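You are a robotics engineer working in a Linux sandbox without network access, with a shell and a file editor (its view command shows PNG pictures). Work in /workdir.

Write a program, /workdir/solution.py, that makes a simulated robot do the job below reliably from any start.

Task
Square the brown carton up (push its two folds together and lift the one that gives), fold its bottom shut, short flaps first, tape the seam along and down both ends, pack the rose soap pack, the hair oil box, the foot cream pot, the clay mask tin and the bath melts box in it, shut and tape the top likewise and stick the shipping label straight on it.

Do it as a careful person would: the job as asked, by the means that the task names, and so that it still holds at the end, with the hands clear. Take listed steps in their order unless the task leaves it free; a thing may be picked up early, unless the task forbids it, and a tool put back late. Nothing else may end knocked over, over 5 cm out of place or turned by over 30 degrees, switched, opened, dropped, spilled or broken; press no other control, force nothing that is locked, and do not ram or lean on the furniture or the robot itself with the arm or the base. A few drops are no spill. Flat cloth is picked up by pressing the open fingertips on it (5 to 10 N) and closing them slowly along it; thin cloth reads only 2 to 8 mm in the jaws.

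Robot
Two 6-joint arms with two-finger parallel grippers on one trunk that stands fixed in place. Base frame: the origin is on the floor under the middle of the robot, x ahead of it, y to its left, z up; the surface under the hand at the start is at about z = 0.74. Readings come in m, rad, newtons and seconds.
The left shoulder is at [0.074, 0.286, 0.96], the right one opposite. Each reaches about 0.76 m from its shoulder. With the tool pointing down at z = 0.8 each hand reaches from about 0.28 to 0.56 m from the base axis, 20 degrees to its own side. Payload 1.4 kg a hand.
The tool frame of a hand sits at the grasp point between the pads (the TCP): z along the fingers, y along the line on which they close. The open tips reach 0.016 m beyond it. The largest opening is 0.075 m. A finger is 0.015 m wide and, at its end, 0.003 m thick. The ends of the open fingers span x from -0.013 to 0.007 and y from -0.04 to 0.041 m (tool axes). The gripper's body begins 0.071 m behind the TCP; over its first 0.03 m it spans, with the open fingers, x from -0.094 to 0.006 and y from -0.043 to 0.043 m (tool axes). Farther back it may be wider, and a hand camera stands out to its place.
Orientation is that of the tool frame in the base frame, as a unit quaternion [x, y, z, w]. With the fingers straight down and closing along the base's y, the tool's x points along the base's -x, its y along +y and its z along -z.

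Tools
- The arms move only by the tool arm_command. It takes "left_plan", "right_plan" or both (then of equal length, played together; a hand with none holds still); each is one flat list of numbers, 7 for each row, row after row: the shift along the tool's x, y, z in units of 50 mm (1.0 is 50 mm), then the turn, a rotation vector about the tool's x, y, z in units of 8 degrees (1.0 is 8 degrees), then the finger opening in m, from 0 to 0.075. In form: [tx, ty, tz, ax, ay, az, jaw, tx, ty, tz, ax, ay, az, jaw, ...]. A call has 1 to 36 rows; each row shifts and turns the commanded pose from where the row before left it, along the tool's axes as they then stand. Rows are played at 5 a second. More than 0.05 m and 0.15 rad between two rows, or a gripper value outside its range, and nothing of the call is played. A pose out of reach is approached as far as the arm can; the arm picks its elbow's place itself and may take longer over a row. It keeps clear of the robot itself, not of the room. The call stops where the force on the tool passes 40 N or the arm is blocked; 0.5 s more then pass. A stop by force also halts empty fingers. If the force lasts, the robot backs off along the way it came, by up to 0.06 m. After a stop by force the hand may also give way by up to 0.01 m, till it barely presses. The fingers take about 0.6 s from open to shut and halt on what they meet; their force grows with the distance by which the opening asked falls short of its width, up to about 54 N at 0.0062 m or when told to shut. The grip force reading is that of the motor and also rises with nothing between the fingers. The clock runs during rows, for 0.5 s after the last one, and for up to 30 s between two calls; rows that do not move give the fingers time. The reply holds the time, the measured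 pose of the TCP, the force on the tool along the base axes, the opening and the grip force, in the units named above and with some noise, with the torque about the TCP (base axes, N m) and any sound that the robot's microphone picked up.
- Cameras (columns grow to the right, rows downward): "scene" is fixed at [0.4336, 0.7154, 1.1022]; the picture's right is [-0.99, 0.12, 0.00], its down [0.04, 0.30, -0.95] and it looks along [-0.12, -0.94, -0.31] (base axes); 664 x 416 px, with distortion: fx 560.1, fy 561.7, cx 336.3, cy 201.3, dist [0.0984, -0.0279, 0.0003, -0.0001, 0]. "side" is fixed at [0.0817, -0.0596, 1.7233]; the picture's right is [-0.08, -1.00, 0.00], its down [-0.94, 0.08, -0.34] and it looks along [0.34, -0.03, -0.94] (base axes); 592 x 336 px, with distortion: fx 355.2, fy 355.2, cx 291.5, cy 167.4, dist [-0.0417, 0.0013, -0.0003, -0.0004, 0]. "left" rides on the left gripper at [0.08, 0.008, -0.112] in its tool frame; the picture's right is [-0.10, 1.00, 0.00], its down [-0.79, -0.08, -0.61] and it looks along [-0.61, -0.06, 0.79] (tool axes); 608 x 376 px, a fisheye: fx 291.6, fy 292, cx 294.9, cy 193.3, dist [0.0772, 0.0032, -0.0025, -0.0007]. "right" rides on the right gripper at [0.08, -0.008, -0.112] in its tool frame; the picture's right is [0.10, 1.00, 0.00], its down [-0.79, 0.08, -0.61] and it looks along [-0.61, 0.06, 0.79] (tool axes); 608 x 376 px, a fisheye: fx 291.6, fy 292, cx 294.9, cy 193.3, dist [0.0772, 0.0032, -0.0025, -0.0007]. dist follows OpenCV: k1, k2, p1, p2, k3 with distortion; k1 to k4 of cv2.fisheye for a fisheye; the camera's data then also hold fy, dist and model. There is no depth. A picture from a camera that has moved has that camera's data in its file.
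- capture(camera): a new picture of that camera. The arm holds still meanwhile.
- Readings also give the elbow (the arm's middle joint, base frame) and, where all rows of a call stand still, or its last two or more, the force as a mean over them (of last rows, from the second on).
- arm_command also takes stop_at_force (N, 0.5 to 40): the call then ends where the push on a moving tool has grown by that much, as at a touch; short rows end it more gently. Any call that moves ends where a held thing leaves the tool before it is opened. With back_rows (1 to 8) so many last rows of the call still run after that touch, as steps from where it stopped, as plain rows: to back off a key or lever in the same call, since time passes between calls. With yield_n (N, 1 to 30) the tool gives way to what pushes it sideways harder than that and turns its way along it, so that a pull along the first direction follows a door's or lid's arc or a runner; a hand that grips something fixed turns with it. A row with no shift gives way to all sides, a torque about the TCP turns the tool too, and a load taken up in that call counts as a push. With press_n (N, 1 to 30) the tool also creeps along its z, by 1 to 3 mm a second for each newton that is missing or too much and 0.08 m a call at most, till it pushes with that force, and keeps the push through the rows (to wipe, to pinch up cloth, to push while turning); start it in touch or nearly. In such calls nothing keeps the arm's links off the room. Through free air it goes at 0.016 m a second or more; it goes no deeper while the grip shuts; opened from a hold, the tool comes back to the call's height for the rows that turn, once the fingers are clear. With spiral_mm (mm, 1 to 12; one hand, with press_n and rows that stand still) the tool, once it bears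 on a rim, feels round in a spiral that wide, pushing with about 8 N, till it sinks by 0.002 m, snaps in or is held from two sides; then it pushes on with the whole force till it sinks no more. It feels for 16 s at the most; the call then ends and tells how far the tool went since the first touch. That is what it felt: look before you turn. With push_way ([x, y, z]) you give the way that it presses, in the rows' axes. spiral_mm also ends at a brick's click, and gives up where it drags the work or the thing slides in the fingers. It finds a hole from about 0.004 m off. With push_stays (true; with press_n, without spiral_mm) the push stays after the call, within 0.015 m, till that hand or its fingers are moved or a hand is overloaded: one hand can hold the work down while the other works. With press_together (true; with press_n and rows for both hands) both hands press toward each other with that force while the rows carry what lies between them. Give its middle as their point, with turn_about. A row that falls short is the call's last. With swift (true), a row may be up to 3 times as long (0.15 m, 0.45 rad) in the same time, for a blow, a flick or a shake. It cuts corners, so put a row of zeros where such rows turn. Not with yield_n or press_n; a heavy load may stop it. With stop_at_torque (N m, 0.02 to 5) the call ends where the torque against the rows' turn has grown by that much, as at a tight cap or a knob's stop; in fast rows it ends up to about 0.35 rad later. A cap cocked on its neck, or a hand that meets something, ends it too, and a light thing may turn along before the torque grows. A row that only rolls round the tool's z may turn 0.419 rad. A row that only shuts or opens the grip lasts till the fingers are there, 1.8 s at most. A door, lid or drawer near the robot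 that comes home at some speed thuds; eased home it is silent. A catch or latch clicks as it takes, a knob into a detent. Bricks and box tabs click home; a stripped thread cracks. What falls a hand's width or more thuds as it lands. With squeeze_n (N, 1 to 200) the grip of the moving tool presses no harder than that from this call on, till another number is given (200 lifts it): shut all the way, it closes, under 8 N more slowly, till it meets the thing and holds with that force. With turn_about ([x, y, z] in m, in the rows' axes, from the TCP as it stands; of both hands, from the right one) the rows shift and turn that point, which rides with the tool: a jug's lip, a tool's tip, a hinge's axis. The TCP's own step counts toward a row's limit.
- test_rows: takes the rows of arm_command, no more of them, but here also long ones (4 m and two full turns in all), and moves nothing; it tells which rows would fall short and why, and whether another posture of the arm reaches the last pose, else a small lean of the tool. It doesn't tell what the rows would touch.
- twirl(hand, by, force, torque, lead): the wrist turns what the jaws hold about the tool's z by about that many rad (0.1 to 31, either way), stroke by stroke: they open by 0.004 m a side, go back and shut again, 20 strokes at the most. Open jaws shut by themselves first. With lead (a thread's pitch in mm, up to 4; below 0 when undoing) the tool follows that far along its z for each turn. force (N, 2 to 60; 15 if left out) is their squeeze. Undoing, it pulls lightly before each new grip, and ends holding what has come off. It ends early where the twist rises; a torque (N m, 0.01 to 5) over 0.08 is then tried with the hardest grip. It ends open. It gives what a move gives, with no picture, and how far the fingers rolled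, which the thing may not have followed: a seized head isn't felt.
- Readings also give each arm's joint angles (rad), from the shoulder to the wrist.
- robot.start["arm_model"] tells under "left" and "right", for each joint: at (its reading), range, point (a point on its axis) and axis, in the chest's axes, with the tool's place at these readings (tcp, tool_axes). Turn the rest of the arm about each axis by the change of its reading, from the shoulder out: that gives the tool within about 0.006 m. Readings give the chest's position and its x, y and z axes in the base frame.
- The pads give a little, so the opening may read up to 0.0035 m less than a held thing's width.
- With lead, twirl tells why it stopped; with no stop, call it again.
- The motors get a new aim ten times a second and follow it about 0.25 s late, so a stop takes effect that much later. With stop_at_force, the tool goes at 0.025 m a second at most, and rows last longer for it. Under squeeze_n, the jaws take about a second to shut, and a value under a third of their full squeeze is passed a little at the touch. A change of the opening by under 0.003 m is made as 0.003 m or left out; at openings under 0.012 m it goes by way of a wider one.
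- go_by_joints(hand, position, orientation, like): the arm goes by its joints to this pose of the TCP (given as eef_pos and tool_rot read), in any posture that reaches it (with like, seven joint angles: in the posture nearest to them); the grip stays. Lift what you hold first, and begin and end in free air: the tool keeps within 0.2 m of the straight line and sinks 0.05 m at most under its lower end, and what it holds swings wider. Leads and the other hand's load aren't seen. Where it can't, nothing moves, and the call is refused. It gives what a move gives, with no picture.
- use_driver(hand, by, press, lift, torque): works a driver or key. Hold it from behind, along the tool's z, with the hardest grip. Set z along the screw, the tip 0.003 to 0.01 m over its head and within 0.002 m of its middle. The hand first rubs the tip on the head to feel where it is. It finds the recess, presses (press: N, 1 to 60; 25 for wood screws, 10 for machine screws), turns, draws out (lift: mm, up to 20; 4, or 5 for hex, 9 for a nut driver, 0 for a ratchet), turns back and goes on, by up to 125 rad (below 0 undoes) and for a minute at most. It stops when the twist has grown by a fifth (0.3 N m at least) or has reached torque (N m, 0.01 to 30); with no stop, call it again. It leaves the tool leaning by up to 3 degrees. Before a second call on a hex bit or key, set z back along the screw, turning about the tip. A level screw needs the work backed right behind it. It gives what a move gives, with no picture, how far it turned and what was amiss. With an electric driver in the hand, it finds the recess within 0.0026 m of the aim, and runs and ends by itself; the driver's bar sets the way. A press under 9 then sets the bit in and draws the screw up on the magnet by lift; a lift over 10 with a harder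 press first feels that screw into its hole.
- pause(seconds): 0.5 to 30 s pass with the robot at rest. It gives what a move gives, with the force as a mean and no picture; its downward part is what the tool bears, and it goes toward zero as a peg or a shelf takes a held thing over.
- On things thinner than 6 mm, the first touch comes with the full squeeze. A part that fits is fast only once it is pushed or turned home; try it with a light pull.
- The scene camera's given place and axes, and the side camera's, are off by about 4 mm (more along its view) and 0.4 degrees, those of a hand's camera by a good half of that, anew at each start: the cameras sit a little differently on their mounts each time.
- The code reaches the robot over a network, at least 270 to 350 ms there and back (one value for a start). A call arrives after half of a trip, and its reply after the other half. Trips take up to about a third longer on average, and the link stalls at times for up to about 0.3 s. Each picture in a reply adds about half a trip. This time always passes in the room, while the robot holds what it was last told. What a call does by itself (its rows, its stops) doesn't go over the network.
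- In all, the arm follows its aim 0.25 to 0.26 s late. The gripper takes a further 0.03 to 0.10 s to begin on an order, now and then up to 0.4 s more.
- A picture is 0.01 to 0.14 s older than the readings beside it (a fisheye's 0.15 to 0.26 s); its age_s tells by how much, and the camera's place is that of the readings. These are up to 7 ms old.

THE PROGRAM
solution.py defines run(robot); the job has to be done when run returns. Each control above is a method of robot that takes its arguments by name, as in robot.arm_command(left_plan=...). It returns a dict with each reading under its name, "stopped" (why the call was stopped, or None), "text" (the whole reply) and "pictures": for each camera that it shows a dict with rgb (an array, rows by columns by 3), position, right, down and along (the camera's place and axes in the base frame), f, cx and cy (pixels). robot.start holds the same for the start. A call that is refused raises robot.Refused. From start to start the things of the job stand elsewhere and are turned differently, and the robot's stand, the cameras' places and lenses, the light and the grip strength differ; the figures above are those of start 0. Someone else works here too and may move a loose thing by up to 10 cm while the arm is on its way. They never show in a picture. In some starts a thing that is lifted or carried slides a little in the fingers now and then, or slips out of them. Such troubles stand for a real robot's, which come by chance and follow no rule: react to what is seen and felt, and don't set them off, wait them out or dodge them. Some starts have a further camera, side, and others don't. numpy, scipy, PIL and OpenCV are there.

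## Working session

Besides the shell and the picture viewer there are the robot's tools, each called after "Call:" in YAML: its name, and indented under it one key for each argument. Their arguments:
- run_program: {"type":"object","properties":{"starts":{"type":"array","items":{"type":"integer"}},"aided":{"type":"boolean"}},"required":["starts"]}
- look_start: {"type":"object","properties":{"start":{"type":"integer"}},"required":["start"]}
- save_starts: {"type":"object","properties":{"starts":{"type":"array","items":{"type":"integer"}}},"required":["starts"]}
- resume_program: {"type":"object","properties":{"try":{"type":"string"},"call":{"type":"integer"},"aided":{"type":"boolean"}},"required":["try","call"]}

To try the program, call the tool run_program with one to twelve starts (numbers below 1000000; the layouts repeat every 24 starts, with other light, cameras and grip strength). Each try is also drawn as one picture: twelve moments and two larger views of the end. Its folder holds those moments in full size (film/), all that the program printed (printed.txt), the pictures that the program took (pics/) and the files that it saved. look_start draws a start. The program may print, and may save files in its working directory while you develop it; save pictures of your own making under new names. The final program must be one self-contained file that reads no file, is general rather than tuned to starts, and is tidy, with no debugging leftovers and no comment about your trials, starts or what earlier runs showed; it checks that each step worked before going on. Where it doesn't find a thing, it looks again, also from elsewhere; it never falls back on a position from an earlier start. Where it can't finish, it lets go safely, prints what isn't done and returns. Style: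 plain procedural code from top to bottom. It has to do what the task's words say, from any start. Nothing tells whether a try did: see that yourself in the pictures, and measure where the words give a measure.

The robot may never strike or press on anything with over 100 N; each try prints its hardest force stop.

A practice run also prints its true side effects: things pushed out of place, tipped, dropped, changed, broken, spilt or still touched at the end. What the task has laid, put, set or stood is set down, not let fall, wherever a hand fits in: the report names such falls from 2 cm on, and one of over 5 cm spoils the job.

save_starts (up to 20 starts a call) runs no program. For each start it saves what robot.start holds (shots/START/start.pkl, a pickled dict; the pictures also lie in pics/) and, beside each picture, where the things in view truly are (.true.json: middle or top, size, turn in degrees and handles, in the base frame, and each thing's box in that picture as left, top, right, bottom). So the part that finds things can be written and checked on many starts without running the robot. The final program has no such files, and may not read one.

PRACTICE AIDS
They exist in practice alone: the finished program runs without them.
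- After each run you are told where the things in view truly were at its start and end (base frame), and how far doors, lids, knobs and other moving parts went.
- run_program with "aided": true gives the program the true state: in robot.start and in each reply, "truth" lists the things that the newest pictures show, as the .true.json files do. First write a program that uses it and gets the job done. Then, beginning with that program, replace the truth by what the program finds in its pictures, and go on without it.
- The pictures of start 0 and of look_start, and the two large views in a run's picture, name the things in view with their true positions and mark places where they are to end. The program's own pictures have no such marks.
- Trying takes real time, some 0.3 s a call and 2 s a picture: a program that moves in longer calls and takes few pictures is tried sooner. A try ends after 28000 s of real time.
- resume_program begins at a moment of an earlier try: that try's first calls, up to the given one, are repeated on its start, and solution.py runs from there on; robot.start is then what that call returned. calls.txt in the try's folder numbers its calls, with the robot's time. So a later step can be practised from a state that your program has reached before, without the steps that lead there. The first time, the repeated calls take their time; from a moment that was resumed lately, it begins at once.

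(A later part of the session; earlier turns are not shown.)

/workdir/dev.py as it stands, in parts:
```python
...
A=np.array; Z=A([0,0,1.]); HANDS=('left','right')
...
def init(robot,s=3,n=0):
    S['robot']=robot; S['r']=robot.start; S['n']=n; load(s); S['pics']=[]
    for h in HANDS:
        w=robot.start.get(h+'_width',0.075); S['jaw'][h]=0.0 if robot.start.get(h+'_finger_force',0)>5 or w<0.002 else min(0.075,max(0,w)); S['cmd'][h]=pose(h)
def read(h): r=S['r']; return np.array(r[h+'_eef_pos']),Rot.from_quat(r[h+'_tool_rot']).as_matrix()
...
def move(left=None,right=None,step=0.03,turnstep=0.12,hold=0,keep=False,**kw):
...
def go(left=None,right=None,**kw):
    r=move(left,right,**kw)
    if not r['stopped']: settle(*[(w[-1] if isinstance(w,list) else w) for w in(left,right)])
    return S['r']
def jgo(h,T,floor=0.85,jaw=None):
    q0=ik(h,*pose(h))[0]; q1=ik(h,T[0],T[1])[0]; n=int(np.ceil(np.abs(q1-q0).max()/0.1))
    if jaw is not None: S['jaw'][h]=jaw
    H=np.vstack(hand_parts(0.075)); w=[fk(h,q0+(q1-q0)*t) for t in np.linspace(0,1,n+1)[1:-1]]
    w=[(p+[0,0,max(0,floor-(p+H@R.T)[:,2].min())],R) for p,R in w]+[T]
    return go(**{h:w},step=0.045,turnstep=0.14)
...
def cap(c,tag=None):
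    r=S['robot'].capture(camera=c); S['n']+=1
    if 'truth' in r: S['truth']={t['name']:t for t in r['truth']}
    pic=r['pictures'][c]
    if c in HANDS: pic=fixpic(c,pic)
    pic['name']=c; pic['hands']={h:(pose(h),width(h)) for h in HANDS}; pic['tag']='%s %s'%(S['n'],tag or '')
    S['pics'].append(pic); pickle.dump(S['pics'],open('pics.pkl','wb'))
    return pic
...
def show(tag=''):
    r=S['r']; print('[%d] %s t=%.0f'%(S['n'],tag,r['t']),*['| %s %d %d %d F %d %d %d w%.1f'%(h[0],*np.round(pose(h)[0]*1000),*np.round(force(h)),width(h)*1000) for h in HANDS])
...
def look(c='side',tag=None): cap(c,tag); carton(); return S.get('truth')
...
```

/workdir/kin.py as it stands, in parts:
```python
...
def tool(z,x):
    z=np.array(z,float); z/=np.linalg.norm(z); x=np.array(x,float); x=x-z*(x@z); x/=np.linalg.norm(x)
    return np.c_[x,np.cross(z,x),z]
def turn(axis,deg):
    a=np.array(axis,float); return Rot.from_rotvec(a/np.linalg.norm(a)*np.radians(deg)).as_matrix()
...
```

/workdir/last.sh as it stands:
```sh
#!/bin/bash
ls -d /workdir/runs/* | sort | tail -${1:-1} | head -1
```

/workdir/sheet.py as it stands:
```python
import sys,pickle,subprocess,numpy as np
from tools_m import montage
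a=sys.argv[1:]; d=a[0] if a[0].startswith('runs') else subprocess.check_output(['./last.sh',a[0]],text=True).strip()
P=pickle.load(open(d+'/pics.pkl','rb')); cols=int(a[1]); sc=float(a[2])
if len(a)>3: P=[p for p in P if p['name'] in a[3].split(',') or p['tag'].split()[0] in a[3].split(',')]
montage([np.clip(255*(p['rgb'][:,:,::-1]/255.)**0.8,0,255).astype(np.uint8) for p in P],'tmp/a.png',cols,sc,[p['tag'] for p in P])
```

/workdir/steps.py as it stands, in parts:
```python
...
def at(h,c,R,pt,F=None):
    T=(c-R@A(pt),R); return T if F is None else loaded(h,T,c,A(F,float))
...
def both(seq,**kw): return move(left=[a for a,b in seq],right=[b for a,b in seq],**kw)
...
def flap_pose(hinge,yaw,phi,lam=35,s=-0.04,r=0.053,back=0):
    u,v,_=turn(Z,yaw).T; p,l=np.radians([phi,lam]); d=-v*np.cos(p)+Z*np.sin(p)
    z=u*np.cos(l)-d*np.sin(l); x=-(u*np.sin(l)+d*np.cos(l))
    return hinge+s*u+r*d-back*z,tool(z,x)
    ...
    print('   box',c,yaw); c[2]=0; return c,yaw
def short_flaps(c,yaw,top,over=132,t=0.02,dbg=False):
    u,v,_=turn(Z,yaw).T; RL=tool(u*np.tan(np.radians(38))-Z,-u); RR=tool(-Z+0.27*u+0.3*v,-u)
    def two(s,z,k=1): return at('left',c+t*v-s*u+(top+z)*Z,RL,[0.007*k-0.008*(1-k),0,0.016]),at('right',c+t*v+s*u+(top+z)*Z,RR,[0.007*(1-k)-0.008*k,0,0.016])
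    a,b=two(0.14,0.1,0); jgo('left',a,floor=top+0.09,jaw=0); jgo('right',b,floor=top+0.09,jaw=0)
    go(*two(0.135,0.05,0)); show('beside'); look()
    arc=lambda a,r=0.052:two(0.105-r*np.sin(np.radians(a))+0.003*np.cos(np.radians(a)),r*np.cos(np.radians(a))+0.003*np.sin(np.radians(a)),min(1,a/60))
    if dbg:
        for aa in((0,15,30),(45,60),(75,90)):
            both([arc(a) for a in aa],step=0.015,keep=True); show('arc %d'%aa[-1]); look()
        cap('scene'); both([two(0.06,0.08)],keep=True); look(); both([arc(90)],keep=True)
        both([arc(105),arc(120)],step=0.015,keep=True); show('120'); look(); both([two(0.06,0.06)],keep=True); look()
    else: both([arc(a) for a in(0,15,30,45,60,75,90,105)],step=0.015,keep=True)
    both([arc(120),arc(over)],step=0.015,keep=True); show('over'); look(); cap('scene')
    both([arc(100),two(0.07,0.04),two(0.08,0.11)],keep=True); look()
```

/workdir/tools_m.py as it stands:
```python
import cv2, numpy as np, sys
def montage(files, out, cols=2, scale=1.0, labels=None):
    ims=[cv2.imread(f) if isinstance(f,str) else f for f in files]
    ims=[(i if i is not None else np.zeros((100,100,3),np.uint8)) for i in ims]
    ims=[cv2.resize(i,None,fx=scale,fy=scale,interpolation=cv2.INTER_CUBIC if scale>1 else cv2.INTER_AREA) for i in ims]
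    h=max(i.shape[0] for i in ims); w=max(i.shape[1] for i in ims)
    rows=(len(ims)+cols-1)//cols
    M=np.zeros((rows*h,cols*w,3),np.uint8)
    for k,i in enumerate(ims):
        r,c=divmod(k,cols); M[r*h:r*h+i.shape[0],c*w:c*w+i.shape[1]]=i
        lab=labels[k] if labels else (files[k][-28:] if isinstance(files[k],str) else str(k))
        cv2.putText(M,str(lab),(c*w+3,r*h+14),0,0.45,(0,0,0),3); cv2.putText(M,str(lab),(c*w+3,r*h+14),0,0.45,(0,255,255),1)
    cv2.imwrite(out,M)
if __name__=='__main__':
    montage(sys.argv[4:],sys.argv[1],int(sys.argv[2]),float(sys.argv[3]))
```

Call:
resume_program:
  try: "runs/027_start3"
  call: 128
  aided: true

```text
start 3: the program crashed; ended at 172 s after 11 calls; force stops 0; side effects: order carton left bottom is still touched; order carton right bottom is still touched; picture: runs/028_start3/film.png
truly, at the start (base frame, m): brown carton middle [0.375, -0.105, 0.742], turned -90.0 degrees; rose soap pack middle [0.257, 0.204, 0.754], turned 66.0 degrees; brown carton inside top [0.333, -0.105, 0.818], turned -90.0 degrees; hair oil box middle [0.394, 0.24, 0.757], turned -119.0 degrees; foot cream pot middle [0.347, 0.14, 0.759], turned 87.0 degrees; clay mask tin middle [0.451, 0.057, 0.754], turned 37.0 degrees; bath melts box middle [0.544, 0.042, 0.758], turned -46.0 degrees; shipping label middle [0.522, 0.182, 0.815], turned -78.0 degrees; purple face cloth middle [0.302, 0.435, 0.768], its own corners [[0.325, 0.547, 0.743], [0.36, 0.43, 0.745], [0.268, 0.32, 0.743], [0.366, 0.452, 0.786]], 21% lying open; brown carton left bottom flap middle [0.293, -0.075, 0.748], turned to 0.0 degrees (shut 90.0, open 0.0); brown carton front bottom flap middle [0.289, -0.105, 0.742], turned to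 0.0 degrees (shut 90.0, open 0.0); brown carton left wall middle [0.375, -0.075, 0.748], turned to 2.0 degrees (shut 90.0, open 0.0); brown carton back bottom flap middle [0.289, -0.255, 0.751], turned to 0.0 degrees (shut 90.0, open 0.0); brown carton left top flap middle [0.457, -0.075, 0.748], turned to 0.0 degrees (shut 90.0, open 0.0); brown carton back wall middle [0.375, -0.255, 0.751], turned to 178.0 degrees (shut 90.0, open 0.0); brown carton front top flap middle [0.461, -0.105, 0.742], turned to 0.0 degrees (shut 90.0, open 0.0)
truly, at the end (base frame, m): brown carton middle [0.314, -0.175, 0.864], turned -58.0 degrees; rose soap pack middle [0.257, 0.204, 0.754], turned 66.0 degrees; brown carton inside top [0.379, -0.135, 0.906], turned -58.0 degrees; hair oil box middle [0.394, 0.24, 0.757], turned -119.0 degrees; foot cream pot middle [0.347, 0.14, 0.759], turned 87.0 degrees; clay mask tin middle [0.451, 0.057, 0.754], turned 37.0 degrees; bath melts box middle [0.544, 0.042, 0.758], turned -46.0 degrees; shipping label middle [0.522, 0.182, 0.815], turned -78.0 degrees; brown carton right bottom flap middle [0.433, -0.221, 0.944], turned to 20.6 degrees (shut 90.0, open 0.0); brown carton left bottom flap middle [0.333, -0.063, 0.944], turned to 20.7 degrees (shut 90.0, open 0.0); brown carton left wall middle [0.327, -0.051, 0.864], turned to 83.5 degrees (shut 90.0, open 0.0); brown carton right wall middle [0.439, -0.233, 0.864], turned to 83.5 degrees (shut 90.0, open 0.0); brown carton back bottom flap middle [0.458, -0.106, 0.95], turned to -8.9 degrees (shut 90.0, open 0.0); brown carton front bottom flap middle [0.314, -0.175, 0.95], turned to 0.2 degrees (shut 90.0, open 0.0); brown carton back wall middle [0.453, -0.109, 0.864], turned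 to 96.5 degrees (shut 90.0, open 0.0); brown carton left top flap middle [0.327, -0.051, 0.782], turned to -0.0 degrees (shut 90.0, open 0.0)
truly, parts that move: brown carton left bottom flap turns from 90 (shut) to 0 (open) degrees: 0 at the start, 0 to 20.7 on the way, 20.7 at the end; brown carton front bottom flap turns from 90 (shut) to 0 (open) degrees: 0 at the start, 0 to 0.2 on the way, 0.2 at the end; brown carton left wall turns from 90 (shut) to 0 (open) degrees: 2 at the start, 2 to 92.5 on the way, 83.5 at the end; brown carton back bottom flap turns from 90 (shut) to 0 (open) degrees: 0 at the start, -30.6 to 0 on the way, -8.9 at the end; brown carton left top flap turns from 90 (shut) to 0 (open) degrees: 0 at the start, 0 to 0 on the way, -0 at the end; brown carton back wall turns from 90 (shut) to 0 (open) degrees: 178 at the start, 87.5 to 178 on the way, 96.5 at the end; brown carton front top flap turns from 90 (shut) to 0 (open) degrees: 0 at the start, 0 to 0 on the way, 0 at the end; brown carton right wall turns from 90 (shut) to 0 (open) degrees: 92.5 at the start, 83.5 to 92.5 on the way, 83.5 at the end
Traceback (most recent call last):
  File "solution.py", line 5, in run
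    short_flaps(c,yaw,0.908,dbg=True); cap('left'); cap('right')
    ~~~~~~~~~~~^^^^^^^^^^^^^^^^^^^^^^
  File "/workdir/steps.py", line 48, in short_flaps
    both([arc(a) for a in aa],step=0.015,keep=True); show('arc %d'%aa[-1]); look()
    ~~~~^^^^^^^^^^^^^^^^^^^^^^^^^^^^^^^^^^^^^^^^^^^
  File "/workdir/steps.py", line 12, in both
    def both(seq,**kw): return move(left=[a for a,b in seq],right=[b for a,b in seq],**kw)
                               ~~~~^^^^^^^^^^^^^^^^^^^^^^^^^^^^^^^^^^^^^^^^^^^^^^^^^^^^^^^
  File "/workdir/dev.py", line 50, in move
    if least<-0.012 and not S.get('dare'): raise RuntimeError('collision')
                                           ^^^^^^^^^^^^^^^^^^^^^^^^^^^^^^^
RuntimeError: collision
```

```bash
cd /workdir; cat $(./last.sh)/log.txt; python3 sheet.py 1 2 0.8 scene,left,right
```

```text
   carton [0.314, -0.174, 0.864] -58.0 90 bB=-8 fB=0 lB=0 rB=0 lT=0 bW=95 lW=84
   box [ 0.383 -0.139  0.864] -58.0
[136] beside t=169 | l 320 -1 966 F -2 3 -1 w0.0 | r 469 -248 974 F 4 1 1 w0.0
   carton [0.314, -0.174, 0.864] -58.0 90 bB=-8 fB=0 lB=0 rB=0 lT=0 bW=95 lW=84 rW=84
   CLOSE hands -0.000
[138] arc 30 t=172 | l 345 -41 965 F -5 10 0 w0.0 | r 446 -208 972 F 6 -4 3 w0.0
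   carton [0.314, -0.175, 0.864] -58.0 90 bB=-8 fB=0 lB=20 rB=20 lT=0 bW=96 lW=83 rW=83
   CLOSE hands -0.027Traceback (most recent call last):
  File "/workdir/sheet.py", line 6, in <module>
    montage([np.clip(255*(p['rgb'][:,:,::-1]/255.)**0.8,0,255).astype(np.uint8) for p in P],'tmp/a.png',cols,sc,[p['tag'] for p in P])
    ~~~~~~~^^^^^^^^^^^^^^^^^^^^^^^^^^^^^^^^^^^^^^^^^^^^^^^^^^^^^^^^^^^^^^^^^^^^^^^^^^^^^^^^^^^^^^^^^^^^^^^^^^^^^^^^^^^^^^^^^^^^^^^^^^^
  File "/workdir/tools_m.py", line 6, in montage
    h=max(i.shape[0] for i in ims); w=max(i.shape[1] for i in ims)
ValueError: max() iterable argument is empty
```

View /workdir/tmp/a.png

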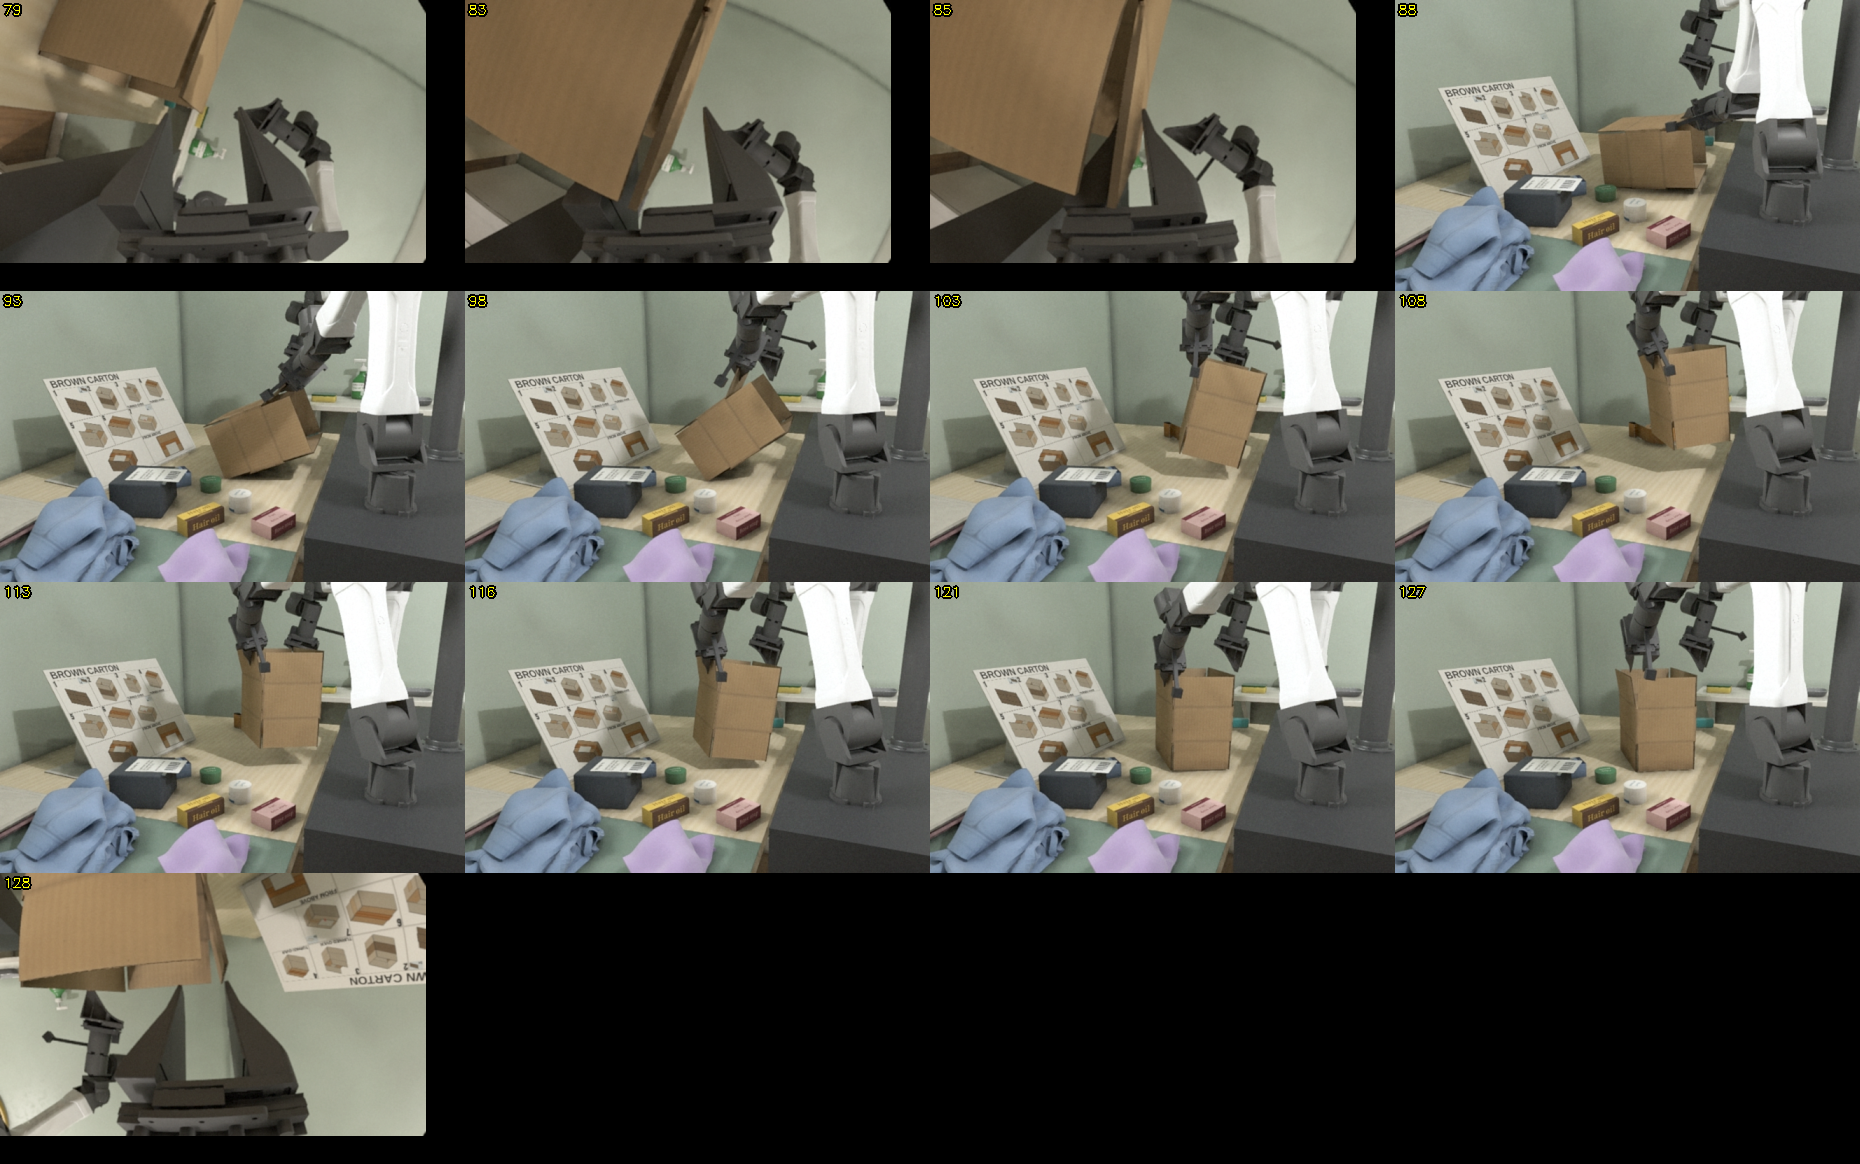

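```bash
cd /workdir; sed -i '2a import os; os.path.exists("tmp/a.png") and os.remove("tmp/a.png")' sheet.py; python3 - <<'E'
s=open('steps.py').read(); i=s.index('def short_flaps')
s=s[:i]+'''def short_flaps(c,yaw,top,over=132,t=0.0,dbg=False,r=0.036):
    u,v,_=turn(Z,yaw).T; RL=tool(u*np.tan(np.radians(42))-Z,-u); RR=tool(-Z+0.22*v,-v)
    def two(s,z,k=1): return at('left',c+t*v-s*u+(top+z)*Z,RL,[0.007*k-0.008*(1-k),0,0.016]),at('right',c+t*v+s*u+(top+z)*Z,RR,[0.0,0,0.016])
    a,b=two(0.14,0.1,0); jgo('left',a,floor=top+0.09,jaw=0); jgo('right',b,floor=top+0.09,jaw=0)
    go(*two(0.135,r,0)); show('beside'); look()
    arc=lambda a:two(0.105-r*np.sin(np.radians(a))+0.003*np.cos(np.radians(a)),r*np.cos(np.radians(a))+0.003*np.sin(np.radians(a)),min(1,a/60))
    if dbg:
        for aa in((0,15),(30,),(45,60),(75,90)):
            both([arc(a) for a in aa],step=0.015,keep=True); show('arc %d'%aa[-1]); look()
        cap('scene'); both([two(0.07,0.08)],keep=True); look(); both([arc(90)],keep=True)
        both([arc(105),arc(120)],step=0.015,keep=True); show('120'); look(); both([two(0.07,0.06)],keep=True); look()
    else: both([arc(a) for a in(0,15,30,45,60,75,90,105)],step=0.015,keep=True)
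    both([arc(120),arc(over)],step=0.015,keep=True); show('over'); look(); cap('scene')
    both([arc(100),two(0.07,0.04),two(0.08,0.11)],keep=True); look()
'''
open('steps.py','w').write(s)
E
```

```text
(no output)
```

Call:
resume_program:
  try: "runs/027_start3"
  call: 128
  aided: true

```text
start 3: the program ran to its end; ended at 192 s after 34 calls; force stops 0; side effects: order carton left bottom is still touched; order carton back bottom is still touched; order carton right bottom is still touched; picture: runs/029_start3/film.png
truly, at the start (base frame, m): brown carton middle [0.375, -0.105, 0.742], turned -90.0 degrees; rose soap pack middle [0.257, 0.204, 0.754], turned 66.0 degrees; brown carton inside top [0.333, -0.105, 0.818], turned -90.0 degrees; hair oil box middle [0.394, 0.24, 0.757], turned -119.0 degrees; foot cream pot middle [0.347, 0.14, 0.759], turned 87.0 degrees; clay mask tin middle [0.451, 0.057, 0.754], turned 37.0 degrees; bath melts box middle [0.544, 0.042, 0.758], turned -46.0 degrees; shipping label middle [0.522, 0.182, 0.815], turned -78.0 degrees; purple face cloth middle [0.302, 0.435, 0.768], its own corners [[0.325, 0.547, 0.743], [0.36, 0.43, 0.745], [0.268, 0.32, 0.743], [0.366, 0.452, 0.786]], 21% lying open; brown carton left bottom flap middle [0.293, -0.075, 0.748], turned to 0.0 degrees (shut 90.0, open 0.0); brown carton front bottom flap middle [0.289, -0.105, 0.742], turned to 0.0 degrees (shut 90.0, open 0.0); brown carton left wall middle [0.375, -0.075, 0.748], turned to 2.0 degrees (shut 90.0, open 0.0); brown carton back bottom flap middle [0.289, -0.255, 0.751], turned to 0.0 degrees (shut 90.0, open 0.0); brown carton left top flap middle [0.457, -0.075, 0.748], turned to 0.0 degrees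 (shut 90.0, open 0.0); brown carton back wall middle [0.375, -0.255, 0.751], turned to 178.0 degrees (shut 90.0, open 0.0); brown carton front top flap middle [0.461, -0.105, 0.742], turned to 0.0 degrees (shut 90.0, open 0.0)
truly, at the end (base frame, m): brown carton middle [0.287, -0.151, 0.928], turned -28.0 degrees; rose soap pack middle [0.257, 0.204, 0.754], turned 66.0 degrees; brown carton inside top [0.324, -0.099, 0.988], turned -28.0 degrees; hair oil box middle [0.394, 0.24, 0.757], turned -119.0 degrees; foot cream pot middle [0.347, 0.14, 0.759], turned 87.0 degrees; clay mask tin middle [0.451, 0.057, 0.754], turned 37.0 degrees; bath melts box middle [0.544, 0.042, 0.758], turned -46.0 degrees; shipping label middle [0.522, 0.182, 0.815], turned -78.0 degrees; brown carton right bottom flap middle [0.447, -0.19, 1.001], turned to 10.7 degrees (shut 90.0, open 0.0); brown carton left bottom flap middle [0.265, -0.098, 1.031], turned to 3.1 degrees (shut 90.0, open 0.0); brown carton back bottom flap middle [0.435, -0.105, 1.029], turned to -23.4 degrees (shut 90.0, open 0.0); brown carton left wall middle [0.264, -0.072, 0.953], turned to 51.3 degrees (shut 90.0, open 0.0); brown carton right wall middle [0.45, -0.172, 0.921], turned to 51.3 degrees (shut 90.0, open 0.0); brown carton front bottom flap middle [0.286, -0.177, 1.01], turned to -1.4 degrees (shut 90.0, open 0.0); brown carton back wall middle [0.427, -0.093, 0.946], turned to 128.7 degrees (shut 90.0, open 0.0); brown carton left top flap middle [0.264, -0.046, 0.874], turned to -0.6 degrees (shut 90.0, open 0.0)
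truly, parts that move: brown carton left bottom flap turns from 90 (shut) to 0 (open) degrees: 0 at the start, 0 to 13 on the way, 3.1 at the end; brown carton front bottom flap turns from 90 (shut) to 0 (open) degrees: 0 at the start, -12.1 to 0.2 on the way, -1.4 at the end; brown carton left wall turns from 90 (shut) to 0 (open) degrees: 2 at the start, 2 to 84.1 on the way, 51.3 at the end; brown carton back bottom flap turns from 90 (shut) to 0 (open) degrees: 0 at the start, -26.2 to 0 on the way, -23.4 at the end; brown carton left top flap turns from 90 (shut) to 0 (open) degrees: 0 at the start, -0.6 to 0 on the way, -0.6 at the end; brown carton back wall turns from 90 (shut) to 0 (open) degrees: 178 at the start, 95.9 to 178 on the way, 128.7 at the end; brown carton front top flap turns from 90 (shut) to 0 (open) degrees: 0 at the start, 0 to 0 on the way, 0 at the end; brown carton right bottom flap turns from 90 (shut) to 0 (open) degrees: -0 at the start, -0 to 25.5 on the way, 10.7 at the end
```

```bash
cd /workdir; cat $(./last.sh)/log.txt; python3 sheet.py 1 2 0.8 scene,left,right
```

```text
   carton [0.314, -0.174, 0.864] -58.0 90 bB=-8 fB=0 lB=0 rB=0 lT=0 bW=95 lW=84
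   box [ 0.383 -0.139  0.864] -58.0
   unreachable right [ 0.454 -0.26   1.024] [  6.  34.  51.  88.  85. -25.] -0.0
   unreachable right [ 0.454 -0.26   1.024] [  6.  34.  51.  88.  85. -25.] -0.0
   unreachable right [ 0.454 -0.26   1.024] [  6.  34.  51.  88.  85. -25.] -0.0
[138] beside t=170 | l 305 -13 952 F 0 0 2 w0.0 | r 456 -256 961 F -2 0 -2 w0.0
   carton [0.314, -0.174, 0.864] -58.0 90 bB=-8 fB=0 lB=0 rB=0 lT=0 rT=0 lW=84 rW=84
[140] arc 15 t=172 | l 320 -38 947 F -4 5 -1 w0.0 | r 439 -226 961 F 6 -3 2 w0.0
   carton [0.312, -0.182, 0.864] -55.0 90 bB=-9 fB=0 lB=5 rB=12 lT=0 bW=98 lW=82 rW=82
[142] arc 30 t=174 | l 322 -45 946 F -3 5 0 w0.0 | r 435 -220 959 F 5 -2 2 w0.0
   carton [0.29, -0.194, 0.864] -41.0 90 bB=-9 fB=0 lB=4 rB=15 lT=0 bW=112 lW=68 rW=68
[144] arc 60 t=175 | l 332 -64 942 F -6 7 2 w0.0 | r 431 -209 949 F 6 -3 5 w0.0
   carton [0.275, -0.181, 0.864] -34.0 90 bB=-14 fB=-5 lB=10 rB=21 rT=0 bW=128 lW=51 rW=51
[146] arc 90 t=177 | l 337 -79 934 F -6 7 14 w0.0 | r 433 -205 936 F 3 -5 9 w0.0
   carton [0.277, -0.169, 0.864] -31.0 90 bB=-19 fB=-8 lB=13 rB=25 rT=0 bW=138 lW=41 rW=41
   carton [0.286, -0.151, 0.9] -23.0 76 bB=-20 fB=-1 lB=5 rB=13 lT=0 bW=134 lW=45 rW=45
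[152] 120 t=183 | l 342 -84 927 F -6 11 21 w0.0 | r 422 -192 922 F -6 -2 22 w0.0
   carton [0.285, -0.102, 0.864] -32.0 91 bB=-23 fB=-12 lB=12 rB=19 rT=0 bW=164 lW=15 rW=15
   carton [0.286, -0.131, 0.897] -24.0 78 bB=-26 fB=-3 lB=5 rB=13 lT=0 bW=146 lW=33 rW=33
[156] over t=187 | l 343 -83 924 F -5 9 22 w0.0 | r 423 -194 915 F -6 -2 18 w0.0
   carton [0.288, -0.101, 0.864] -28.0 90 bB=-21 fB=-11 lB=12 rB=18 rT=-1 bW=166 lW=13 rW=13
   carton [0.287, -0.151, 0.928] -28.0 75 bB=-23 fB=-1 lB=3 rB=10 lT=0 bW=128 lW=51 rW=51
```

```bash
cd /workdir; grep -n "" runs/027_start3/calls.txt | sed -n '118,126p'; cat > solution.py <<'E'
import sys; sys.path.insert(0,'/workdir')
from steps import *
def run(robot):
    init(robot,n=121); yaw=-58; u,v,_=turn(Z,yaw).T; c=A([0.381,-0.141,0]); top=0.908; t=0.05
    RR=tool(-Z+0.18*u+0.45*v,-u)
    def R1(s,z,k=0): return at('right',c+t*v+s*u+(top+z)*Z,RR,[0.007*(1-k)-0.008*k,0,0.016])
    def arc(a,r): b=np.radians(a); return R1(0.105-r*np.sin(b)+0.003*np.cos(b),r*np.cos(b)+0.003*np.sin(b),np.clip(a/45-1,0,1))
    jgo('right',R1(0.14,0.09),floor=0.99,jaw=0); go(right=R1(0.13,0.058)); show(); look()
    for aa in((0,15,30),(45,60),(75,90)):
        move(right=[arc(a,0.058) for a in aa],step=0.015,keep=True); show('arc %d'%aa[-1]); look()
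    cap('right'); move(right=R1(0.06,0.07),keep=True); look()
    move(right=[arc(90,0.05),arc(105,0.045),arc(120,0.045)],step=0.015,keep=True); show('120'); look(); move(right=R1(0.06,0.05),keep=True); look()
    move(right=[arc(120,0.045),arc(135,0.045)],step=0.015,keep=True); show('135'); look(); cap('scene'); move(right=R1(0.06,0.05),keep=True); look()
    move(right=[arc(120,0.045),arc(135,0.045),arc(148,0.045)],step=0.015,keep=True); show('148'); look(); move(right=R1(0.06,0.05),keep=True); look(); cap('right')
E
```

```text
118:118 148.2 s arm_command
119:119 149.2 s arm_command
120:120 149.6 s capture
121:121 150.1 s capture
122:122 151.5 s arm_command
123:123 153.0 s arm_command
124:124 154.1 s arm_command
125:125 155.2 s arm_command
126:126 155.5 s capture
```

Call:
resume_program:
  try: "runs/027_start3"
  call: 121
  aided: true

```text
start 3: the program ran to its end; ended at 184 s after 29 calls; force stops 0; side effects: order carton back bottom is still touched; order carton right bottom is still touched; picture: runs/030_start3/film.png
truly, at the start (base frame, m): brown carton middle [0.375, -0.105, 0.742], turned -90.0 degrees; rose soap pack middle [0.257, 0.204, 0.754], turned 66.0 degrees; brown carton inside top [0.333, -0.105, 0.818], turned -90.0 degrees; hair oil box middle [0.394, 0.24, 0.757], turned -119.0 degrees; foot cream pot middle [0.347, 0.14, 0.759], turned 87.0 degrees; clay mask tin middle [0.451, 0.057, 0.754], turned 37.0 degrees; bath melts box middle [0.544, 0.042, 0.758], turned -46.0 degrees; shipping label middle [0.522, 0.182, 0.815], turned -78.0 degrees; purple face cloth middle [0.302, 0.435, 0.768], its own corners [[0.325, 0.547, 0.743], [0.36, 0.43, 0.745], [0.268, 0.32, 0.743], [0.366, 0.452, 0.786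]], 21% lying open; brown carton left bottom flap middle [0.293, -0.075, 0.748], turned to 0.0 degrees (shut 90.0, open 0.0); brown carton front bottom flap middle [0.289, -0.105, 0.742], turned to 0.0 degrees (shut 90.0, open 0.0); brown carton left wall middle [0.375, -0.075, 0.748], turned to 2.0 degrees (shut 90.0, open 0.0); brown carton back bottom flap middle [0.289, -0.255, 0.751], turned to 0.0 degrees (shut 90.0, open 0.0); brown carton left top flap middle [0.457, -0.075, 0.748], turned to 0.0 degrees (shut 90.0, open 0.0); brown carton back wall middle [0.375, -0.255, 0.751], turned to 178.0 degrees (shut 90.0, open 0.0); brown carton front top flap middle [0.461, -0.105, 0.742], turned to 0.0 degrees (shut 90.0, open 0.0)
truly, at the end (base frame, m): brown carton middle [0.294, -0.13, 0.866], turned -57.0 degrees; rose soap pack middle [0.257, 0.204, 0.754], turned 66.0 degrees; brown carton inside top [0.358, -0.087, 0.907], turned -57.0 degrees; hair oil box middle [0.394, 0.24, 0.757], turned -119.0 degrees; foot cream pot middle [0.347, 0.14, 0.759], turned 87.0 degrees; clay mask tin middle [0.451, 0.057, 0.754], turned 37.0 degrees; bath melts box middle [0.544, 0.042, 0.758], turned -46.0 degrees; shipping label middle [0.522, 0.182, 0.815], turned -78.0 degrees; brown carton back bottom flap middle [0.446, -0.1, 0.952], turned to -1.9 degrees (shut 90.0, open 0.0); brown carton right bottom flap middle [0.425, -0.198, 0.949], turned to 10.6 degrees (shut 90.0, open 0.0); brown carton back wall middle [0.445, -0.102, 0.866], turned to 113.2 degrees (shut 90.0, open 0.0); brown carton right wall middle [0.427, -0.206, 0.867], turned to 66.8 degrees (shut 90.0, open 0.0); brown carton left bottom flap middle [0.312, -0.025, 0.946], turned to 0.0 degrees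 (shut 90.0, open 0.0); brown carton front bottom flap middle [0.294, -0.128, 0.952], turned to 0.2 degrees (shut 90.0, open 0.0); brown carton left wall middle [0.312, -0.026, 0.864], turned to 66.8 degrees (shut 90.0, open 0.0); brown carton back top flap middle [0.444, -0.105, 0.779], turned to 1.4 degrees (shut 90.0, open 0.0)
truly, parts that move: brown carton left bottom flap turns from 90 (shut) to 0 (open) degrees: 0 at the start, 0 to 0 on the way, 0 at the end; brown carton front bottom flap turns from 90 (shut) to 0 (open) degrees: 0 at the start, 0 to 0.2 on the way, 0.2 at the end; brown carton left wall turns from 90 (shut) to 0 (open) degrees: 2 at the start, 2 to 92.5 on the way, 66.8 at the end; brown carton back bottom flap turns from 90 (shut) to 0 (open) degrees: 0 at the start, -30.6 to 0 on the way, -1.9 at the end; brown carton left top flap turns from 90 (shut) to 0 (open) degrees: 0 at the start, 0 to 0 on the way, 0 at the end; brown carton back wall turns from 90 (shut) to 0 (open) degrees: 178 at the start, 87.5 to 178 on the way, 113.2 at the end; brown carton front top flap turns from 90 (shut) to 0 (open) degrees: 0 at the start, 0 to 0 on the way, 0 at the end; brown carton right wall turns from 90 (shut) to 0 (open) degrees: 92.5 at the start, 66.8 to 92.5 on the way, 66.8 at the end
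```

```bash
cd /workdir; cat $(./last.sh)/log.txt; python3 sheet.py 1 3 0.8 scene,left,right
```

```text
[126]  t=159 | l 430 -74 966 F -2 1 2 w3.5 | r 491 -232 982 F 2 0 -1 w0.0
   carton [0.311, -0.176, 0.864] -58.0 88 bB=-2 fB=0 lB=0 rB=0 bT=0 bW=96 lW=84 rW=84
[128] arc 30 t=162 | l 429 -71 962 F -1 1 3 w3.5 | r 472 -197 978 F 5 -3 2 w0.0
   carton [0.306, -0.164, 0.864] -59.0 90 bB=-1 fB=0 lB=0 rB=13 bT=0 bW=99 lW=80 rW=80
[130] arc 60 t=164 | l 432 -68 961 F 1 5 4 w4.1 | r 473 -185 966 F 6 -10 8 w0.0
   carton [0.305, -0.147, 0.864] -58.0 90 bB=-2 fB=0 lB=0 rB=17 bT=3 bW=105 lW=75 rW=75
[132] arc 90 t=166 | l 435 -62 960 F 1 10 6 w3.8 | r 481 -177 950 F 1 -16 18 w0.0
   carton [0.311, -0.141, 0.864] -56.0 90 bB=-2 fB=0 lB=0 rB=18 rT=0 bW=106 lW=73 rW=73
   carton [0.3, -0.148, 0.864] -57.0 90 bB=-2 fB=0 lB=0 rB=16 bT=1 bW=105 lW=74 rW=74
   CLOSE hands 0.010
[137] 120 t=171 | l 432 -63 960 F -2 10 4 w2.9 | r 492 -181 931 F 0 -11 16 w0.0
   carton [0.308, -0.145, 0.864] -53.0 90 bB=-2 fB=0 lB=0 rB=16 rT=0 bW=107 lW=72 rW=72
   carton [0.298, -0.146, 0.865] -58.0 90 bB=-1 fB=0 lB=0 rB=14 bT=1 bW=106 lW=74 rW=74
[141] 135 t=176 | l 430 -63 960 F -2 10 4 w2.9 | r 491 -186 919 F 2 -11 14 w0.0
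   carton [0.306, -0.145, 0.864] -54.0 90 bB=-2 fB=0 lB=0 rB=15 rT=0 bW=106 lW=73 rW=73
   carton [0.295, -0.139, 0.865] -58.0 90 bB=-1 fB=0 lB=0 rB=12 bT=1 bW=109 lW=71 rW=71
[146] 148 t=181 | l 430 -63 960 F -2 9 5 w2.9 | r 491 -189 909 F 0 -8 13 w0.0
   carton [0.303, -0.137, 0.864] -54.0 90 bB=-2 fB=0 lB=0 rB=14 rT=0 bW=110 lW=69 rW=69
   carton [0.294, -0.13, 0.866] -57.0 90 bB=-1 fB=0 lB=0 rB=10 bT=1 bW=113 lW=66 rW=66
```

View /workdir/tmp/a.png

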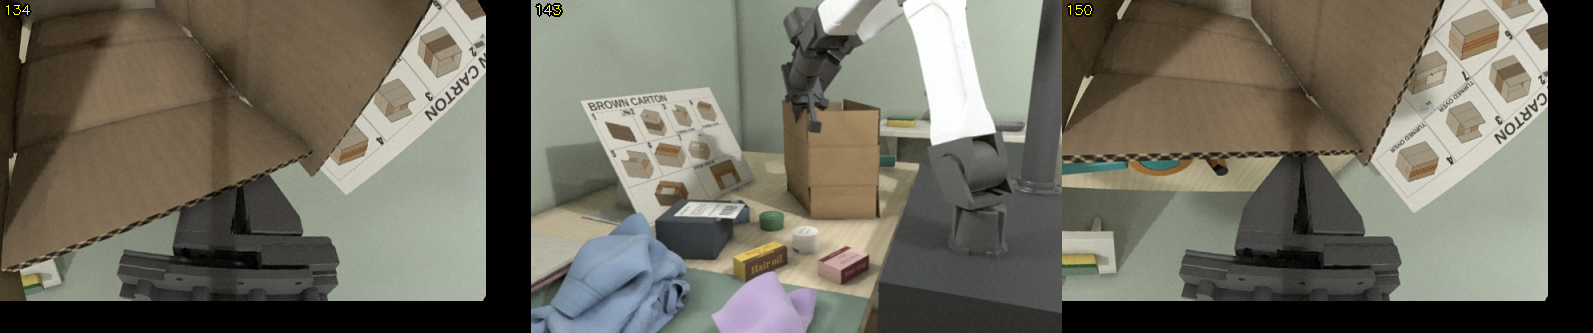

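```bash
cd /workdir; cat > solution.py <<'E'
import sys; sys.path.insert(0,'/workdir')
from steps import *
def run(robot):
    init(robot,n=121); yaw=-58; u,v,_=turn(Z,yaw).T; c=A([0.381,-0.141,0]); top=0.908; t=0.045
    h2=c+0.0785*v+0.912*Z
    go(left=flap_pose(h2,yaw,115)); show(); look()
    RR=tool(-Z+0.18*u+0.45*v,-u)
    def R1(s,z,k=0,t=t): return at('right',c+t*v+s*u+(top+z)*Z,RR,[0.007*(1-k)-0.008*k,0,0.016])
    def arc(a,r): b=np.radians(a); return R1(0.105-r*np.sin(b)+0.003*np.cos(b),r*np.cos(b)+0.003*np.sin(b),np.clip(a/45-1,0,1))
    jgo('right',R1(0.07,0.09,1,-0.02),floor=0.99,jaw=0); go(right=R1(0.07,0.055,1,-0.02)); look()
    for s in(0.11,0.125,0.14): move(right=R1(s,0.055,1,-0.02),step=0.01,keep=True); show('out'); look()
    move(right=[R1(0.09,0.055,1,-0.02),R1(0.09,0.095,1,-0.02)],keep=True); look()
    go(right=[R1(0.14,0.095),R1(0.135,0.058)]); show(); look()
    for aa in((0,15,30),(45,60),(75,90)):
        move(right=[arc(a,0.058) for a in aa],step=0.015,keep=True); show('arc %d'%aa[-1]); look()
    cap('right'); move(right=R1(0.06,0.07),keep=True); look()
    move(right=[arc(90,0.05),arc(105,0.045),arc(120,0.045)],step=0.015,keep=True); show('120'); look(); move(right=R1(0.06,0.05),keep=True); look()
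    move(right=[arc(120,0.045),arc(135,0.045)],step=0.015,keep=True); show('135'); look(); cap('scene'); move(right=R1(0.06,0.05),keep=True); look()
    move(right=[arc(120,0.045),arc(135,0.045),arc(148,0.045)],step=0.015,keep=True); show('148'); look(); move(right=R1(0.06,0.05),keep=True); look(); cap('right')
E
```

```text
(no output)
```

Call:
resume_program:
  try: "runs/027_start3"
  call: 121
  aided: true

```text
start 3: the program ran to its end; ended at 201 s after 45 calls; force stops 0; side effects: order carton back bottom is still touched; order carton right bottom is still touched; picture: runs/031_start3/film.png
truly, at the start (base frame, m): brown carton middle [0.375, -0.105, 0.742], turned -90.0 degrees; rose soap pack middle [0.257, 0.204, 0.754], turned 66.0 degrees; brown carton inside top [0.333, -0.105, 0.818], turned -90.0 degrees; hair oil box middle [0.394, 0.24, 0.757], turned -119.0 degrees; foot cream pot middle [0.347, 0.14, 0.759], turned 87.0 degrees; clay mask tin middle [0.451, 0.057, 0.754], turned 37.0 degrees; bath melts box middle [0.544, 0.042, 0.758], turned -46.0 degrees; shipping label middle [0.522, 0.182, 0.815], turned -78.0 degrees; purple face cloth middle [0.302, 0.435, 0.768], its own corners [[0.325, 0.547, 0.743], [0.36, 0.43, 0.745], [0.268, 0.32, 0.743], [0.366, 0.452, 0.786]], 21% lying open; brown carton left bottom flap middle [0.293, -0.075, 0.748], turned to 0.0 degrees (shut 90.0, open 0.0); brown carton front bottom flap middle [0.289, -0.105, 0.742], turned to 0.0 degrees (shut 90.0, open 0.0); brown carton left wall middle [0.375, -0.075, 0.748], turned to 2.0 degrees (shut 90.0, open 0.0); brown carton back bottom flap middle [0.289, -0.255, 0.751], turned to 0.0 degrees (shut 90.0, open 0.0);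 brown carton left top flap middle [0.457, -0.075, 0.748], turned to 0.0 degrees (shut 90.0, open 0.0); brown carton back wall middle [0.375, -0.255, 0.751], turned to 178.0 degrees (shut 90.0, open 0.0); brown carton front top flap middle [0.461, -0.105, 0.742], turned to 0.0 degrees (shut 90.0, open 0.0)
truly, at the end (base frame, m): brown carton middle [0.296, -0.081, 0.883], turned -54.0 degrees; rose soap pack middle [0.257, 0.204, 0.754], turned 66.0 degrees; brown carton inside top [0.363, -0.029, 0.906], turned -54.0 degrees; hair oil box middle [0.394, 0.24, 0.757], turned -119.0 degrees; foot cream pot middle [0.347, 0.14, 0.759], turned 87.0 degrees; clay mask tin middle [0.451, 0.057, 0.754], turned 37.0 degrees; bath melts box middle [0.544, 0.042, 0.758], turned -46.0 degrees; shipping label middle [0.522, 0.182, 0.815], turned -78.0 degrees; brown carton right bottom flap middle [0.441, -0.163, 0.97], turned to 1.6 degrees (shut 90.0, open 0.0); brown carton back bottom flap middle [0.462, -0.088, 0.953], turned to -12.3 degrees (shut 90.0, open 0.0); brown carton right wall middle [0.431, -0.183, 0.891], turned to 42.5 degrees (shut 90.0, open 0.0); brown carton back wall middle [0.445, -0.113, 0.872], turned to 137.5 degrees (shut 90.0, open 0.0); brown carton front bottom flap middle [0.307, -0.06, 0.966], turned to 0.9 degrees (shut 90.0, open 0.0); brown carton left bottom flap middle [0.321, 0.009, 0.944], turned to -0.0 degrees (shut 90.0, open 0.0); brown carton right top flap middle [0.421, -0.203, 0.812], turned to -1.1 degrees (shut 90.0, open 0.0); brown carton left wall middle [0.31, -0.01, 0.864], turned to 42.5 degrees (shut 90.0, open 0.0)
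truly, parts that move: brown carton left bottom flap turns from 90 (shut) to 0 (open) degrees: 0 at the start, 0 to 0 on the way, -0 at the end; brown carton front bottom flap turns from 90 (shut) to 0 (open) degrees: 0 at the start, 0 to 1.1 on the way, 0.9 at the end; brown carton left wall turns from 90 (shut) to 0 (open) degrees: 2 at the start, 2 to 84.1 on the way, 42.5 at the end; brown carton back bottom flap turns from 90 (shut) to 0 (open) degrees: 0 at the start, -17.3 to 0 on the way, -12.3 at the end; brown carton left top flap turns from 90 (shut) to 0 (open) degrees: 0 at the start, 0 to 0 on the way, 0 at the end; brown carton back wall turns from 90 (shut) to 0 (open) degrees: 178 at the start, 95.9 to 178 on the way, 137.5 at the end; brown carton front top flap turns from 90 (shut) to 0 (open) degrees: 0 at the start, 0 to 0 on the way, 0 at the end; brown carton right bottom flap turns from 90 (shut) to 0 (open) degrees: -0 at the start, -0 to 4.5 on the way, 1.6 at the end
```

```bash
cd /workdir; cat $(./last.sh)/log.txt; python3 sheet.py 1 3 0.8 scene,left,right
```

```text
[124]  t=154 | l 443 -54 959 F 2 -1 0 w3.2 | r 300 -450 980 F 0 0 -2 w75.1
   carton [0.302, -0.168, 0.892] -58.0 100 bB=-15 fB=0 lB=0 rB=0 bT=0 bW=95 lW=84 rW=84
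   carton [0.289, -0.12, 0.887] -58.0 98 bB=-16 fB=0 lB=0 rB=1 rT=0 bW=114 lW=65 rW=65
[132] out t=166 | l 444 -54 958 F 0 0 0 w3.2 | r 416 -239 976 F -3 0 -2 w0.0
   carton [0.293, -0.141, 0.888] -58.0 99 bB=-16 fB=0 lB=0 rB=1 rT=0 bW=106 lW=73 rW=73
[134] out t=168 | l 443 -54 958 F 0 0 0 w3.2 | r 421 -251 975 F -4 0 -2 w0.0
   carton [0.293, -0.141, 0.888] -58.0 99 bB=-16 fB=0 lB=0 rB=1 rT=0 bW=106 lW=73 rW=73
[136] out t=169 | l 443 -54 958 F 0 0 -1 w3.2 | r 431 -264 976 F -3 0 -2 w0.0
   carton [0.293, -0.142, 0.888] -58.0 99 bB=-16 fB=0 lB=0 rB=1 bT=0 bW=106 lW=73 rW=73
   carton [0.292, -0.141, 0.889] -58.0 99 bB=-16 fB=0 lB=0 rB=1 bT=0 bW=106 lW=73 rW=73
[142]  t=176 | l 443 -55 958 F -1 0 -1 w3.2 | r 491 -239 982 F -4 0 -1 w0.0
   carton [0.292, -0.142, 0.889] -58.0 99 bB=-16 fB=0 lB=0 rB=1 bT=0 bW=106 lW=73 rW=73
[144] arc 30 t=178 | l 443 -55 958 F 0 1 0 w3.5 | r 461 -193 976 F 4 -1 2 w0.0
   carton [0.288, -0.12, 0.887] -58.0 99 bB=-16 fB=0 lB=0 rB=4 bT=0 bW=114 lW=65 rW=65
[146] arc 60 t=181 | l 443 -54 958 F 0 2 -1 w3.5 | r 446 -172 953 F 4 -2 2 w0.0
   carton [0.295, -0.054, 0.884] -58.0 100 bB=-15 fB=0 lB=0 rB=3 rT=0 bW=141 lW=39 rW=39
[148] arc 90 t=183 | l 443 -53 957 F 0 2 0 w3.5 | r 438 -151 929 F 0 -2 4 w0.0
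   carton [0.317, -0.011, 0.876] -57.0 100 bB=-15 fB=0 lB=0 rB=1 bT=1 rT=0 bW=159 rW=20
   carton [0.295, -0.089, 0.885] -55.0 103 bB=-12 fB=0 lB=0 rB=1 rT=0 bW=133 lW=46 rW=46
[153] 120 t=188 | l 444 -53 956 F 1 1 -1 w3.5 | r 443 -165 903 F 0 0 1 w0.0
   carton [0.306, -0.034, 0.875] -55.0 98 bB=-15 fB=0 lB=0 rB=1 bT=1 rT=-1 bW=150 rW=29
   carton [0.297, -0.078, 0.883] -55.0 104 bB=-12 fB=0 lB=0 rB=1 rT=-1 bW=138 lW=41 rW=41
[157] 135 t=192 | l 444 -53 957 F 0 1 -1 w3.5 | r 444 -170 893 F -1 -1 2 w0.0
   carton [0.303, -0.041, 0.874] -56.0 97 bB=-17 fB=0 lB=0 rB=1 bT=1 rT=-1 bW=147 rW=32
   carton [0.298, -0.078, 0.883] -54.0 104 bB=-12 fB=0 lB=0 rB=1 rT=-1 bW=138 lW=41 rW=41
[162] 148 t=198 | l 445 -53 957 F 0 1 -1 w3.5 | r 450 -176 887 F -1 0 2 w0.0
   carton [0.303, -0.043, 0.875] -56.0 98 bB=-16 fB=1 lB=0 rB=1 bT=1 rT=-1 bW=146 rW=33
   carton [0.296, -0.08, 0.883] -54.0 104 bB=-12 fB=0 lB=0 rB=1 rT=-1 bW=137 lW=42 rW=42
```

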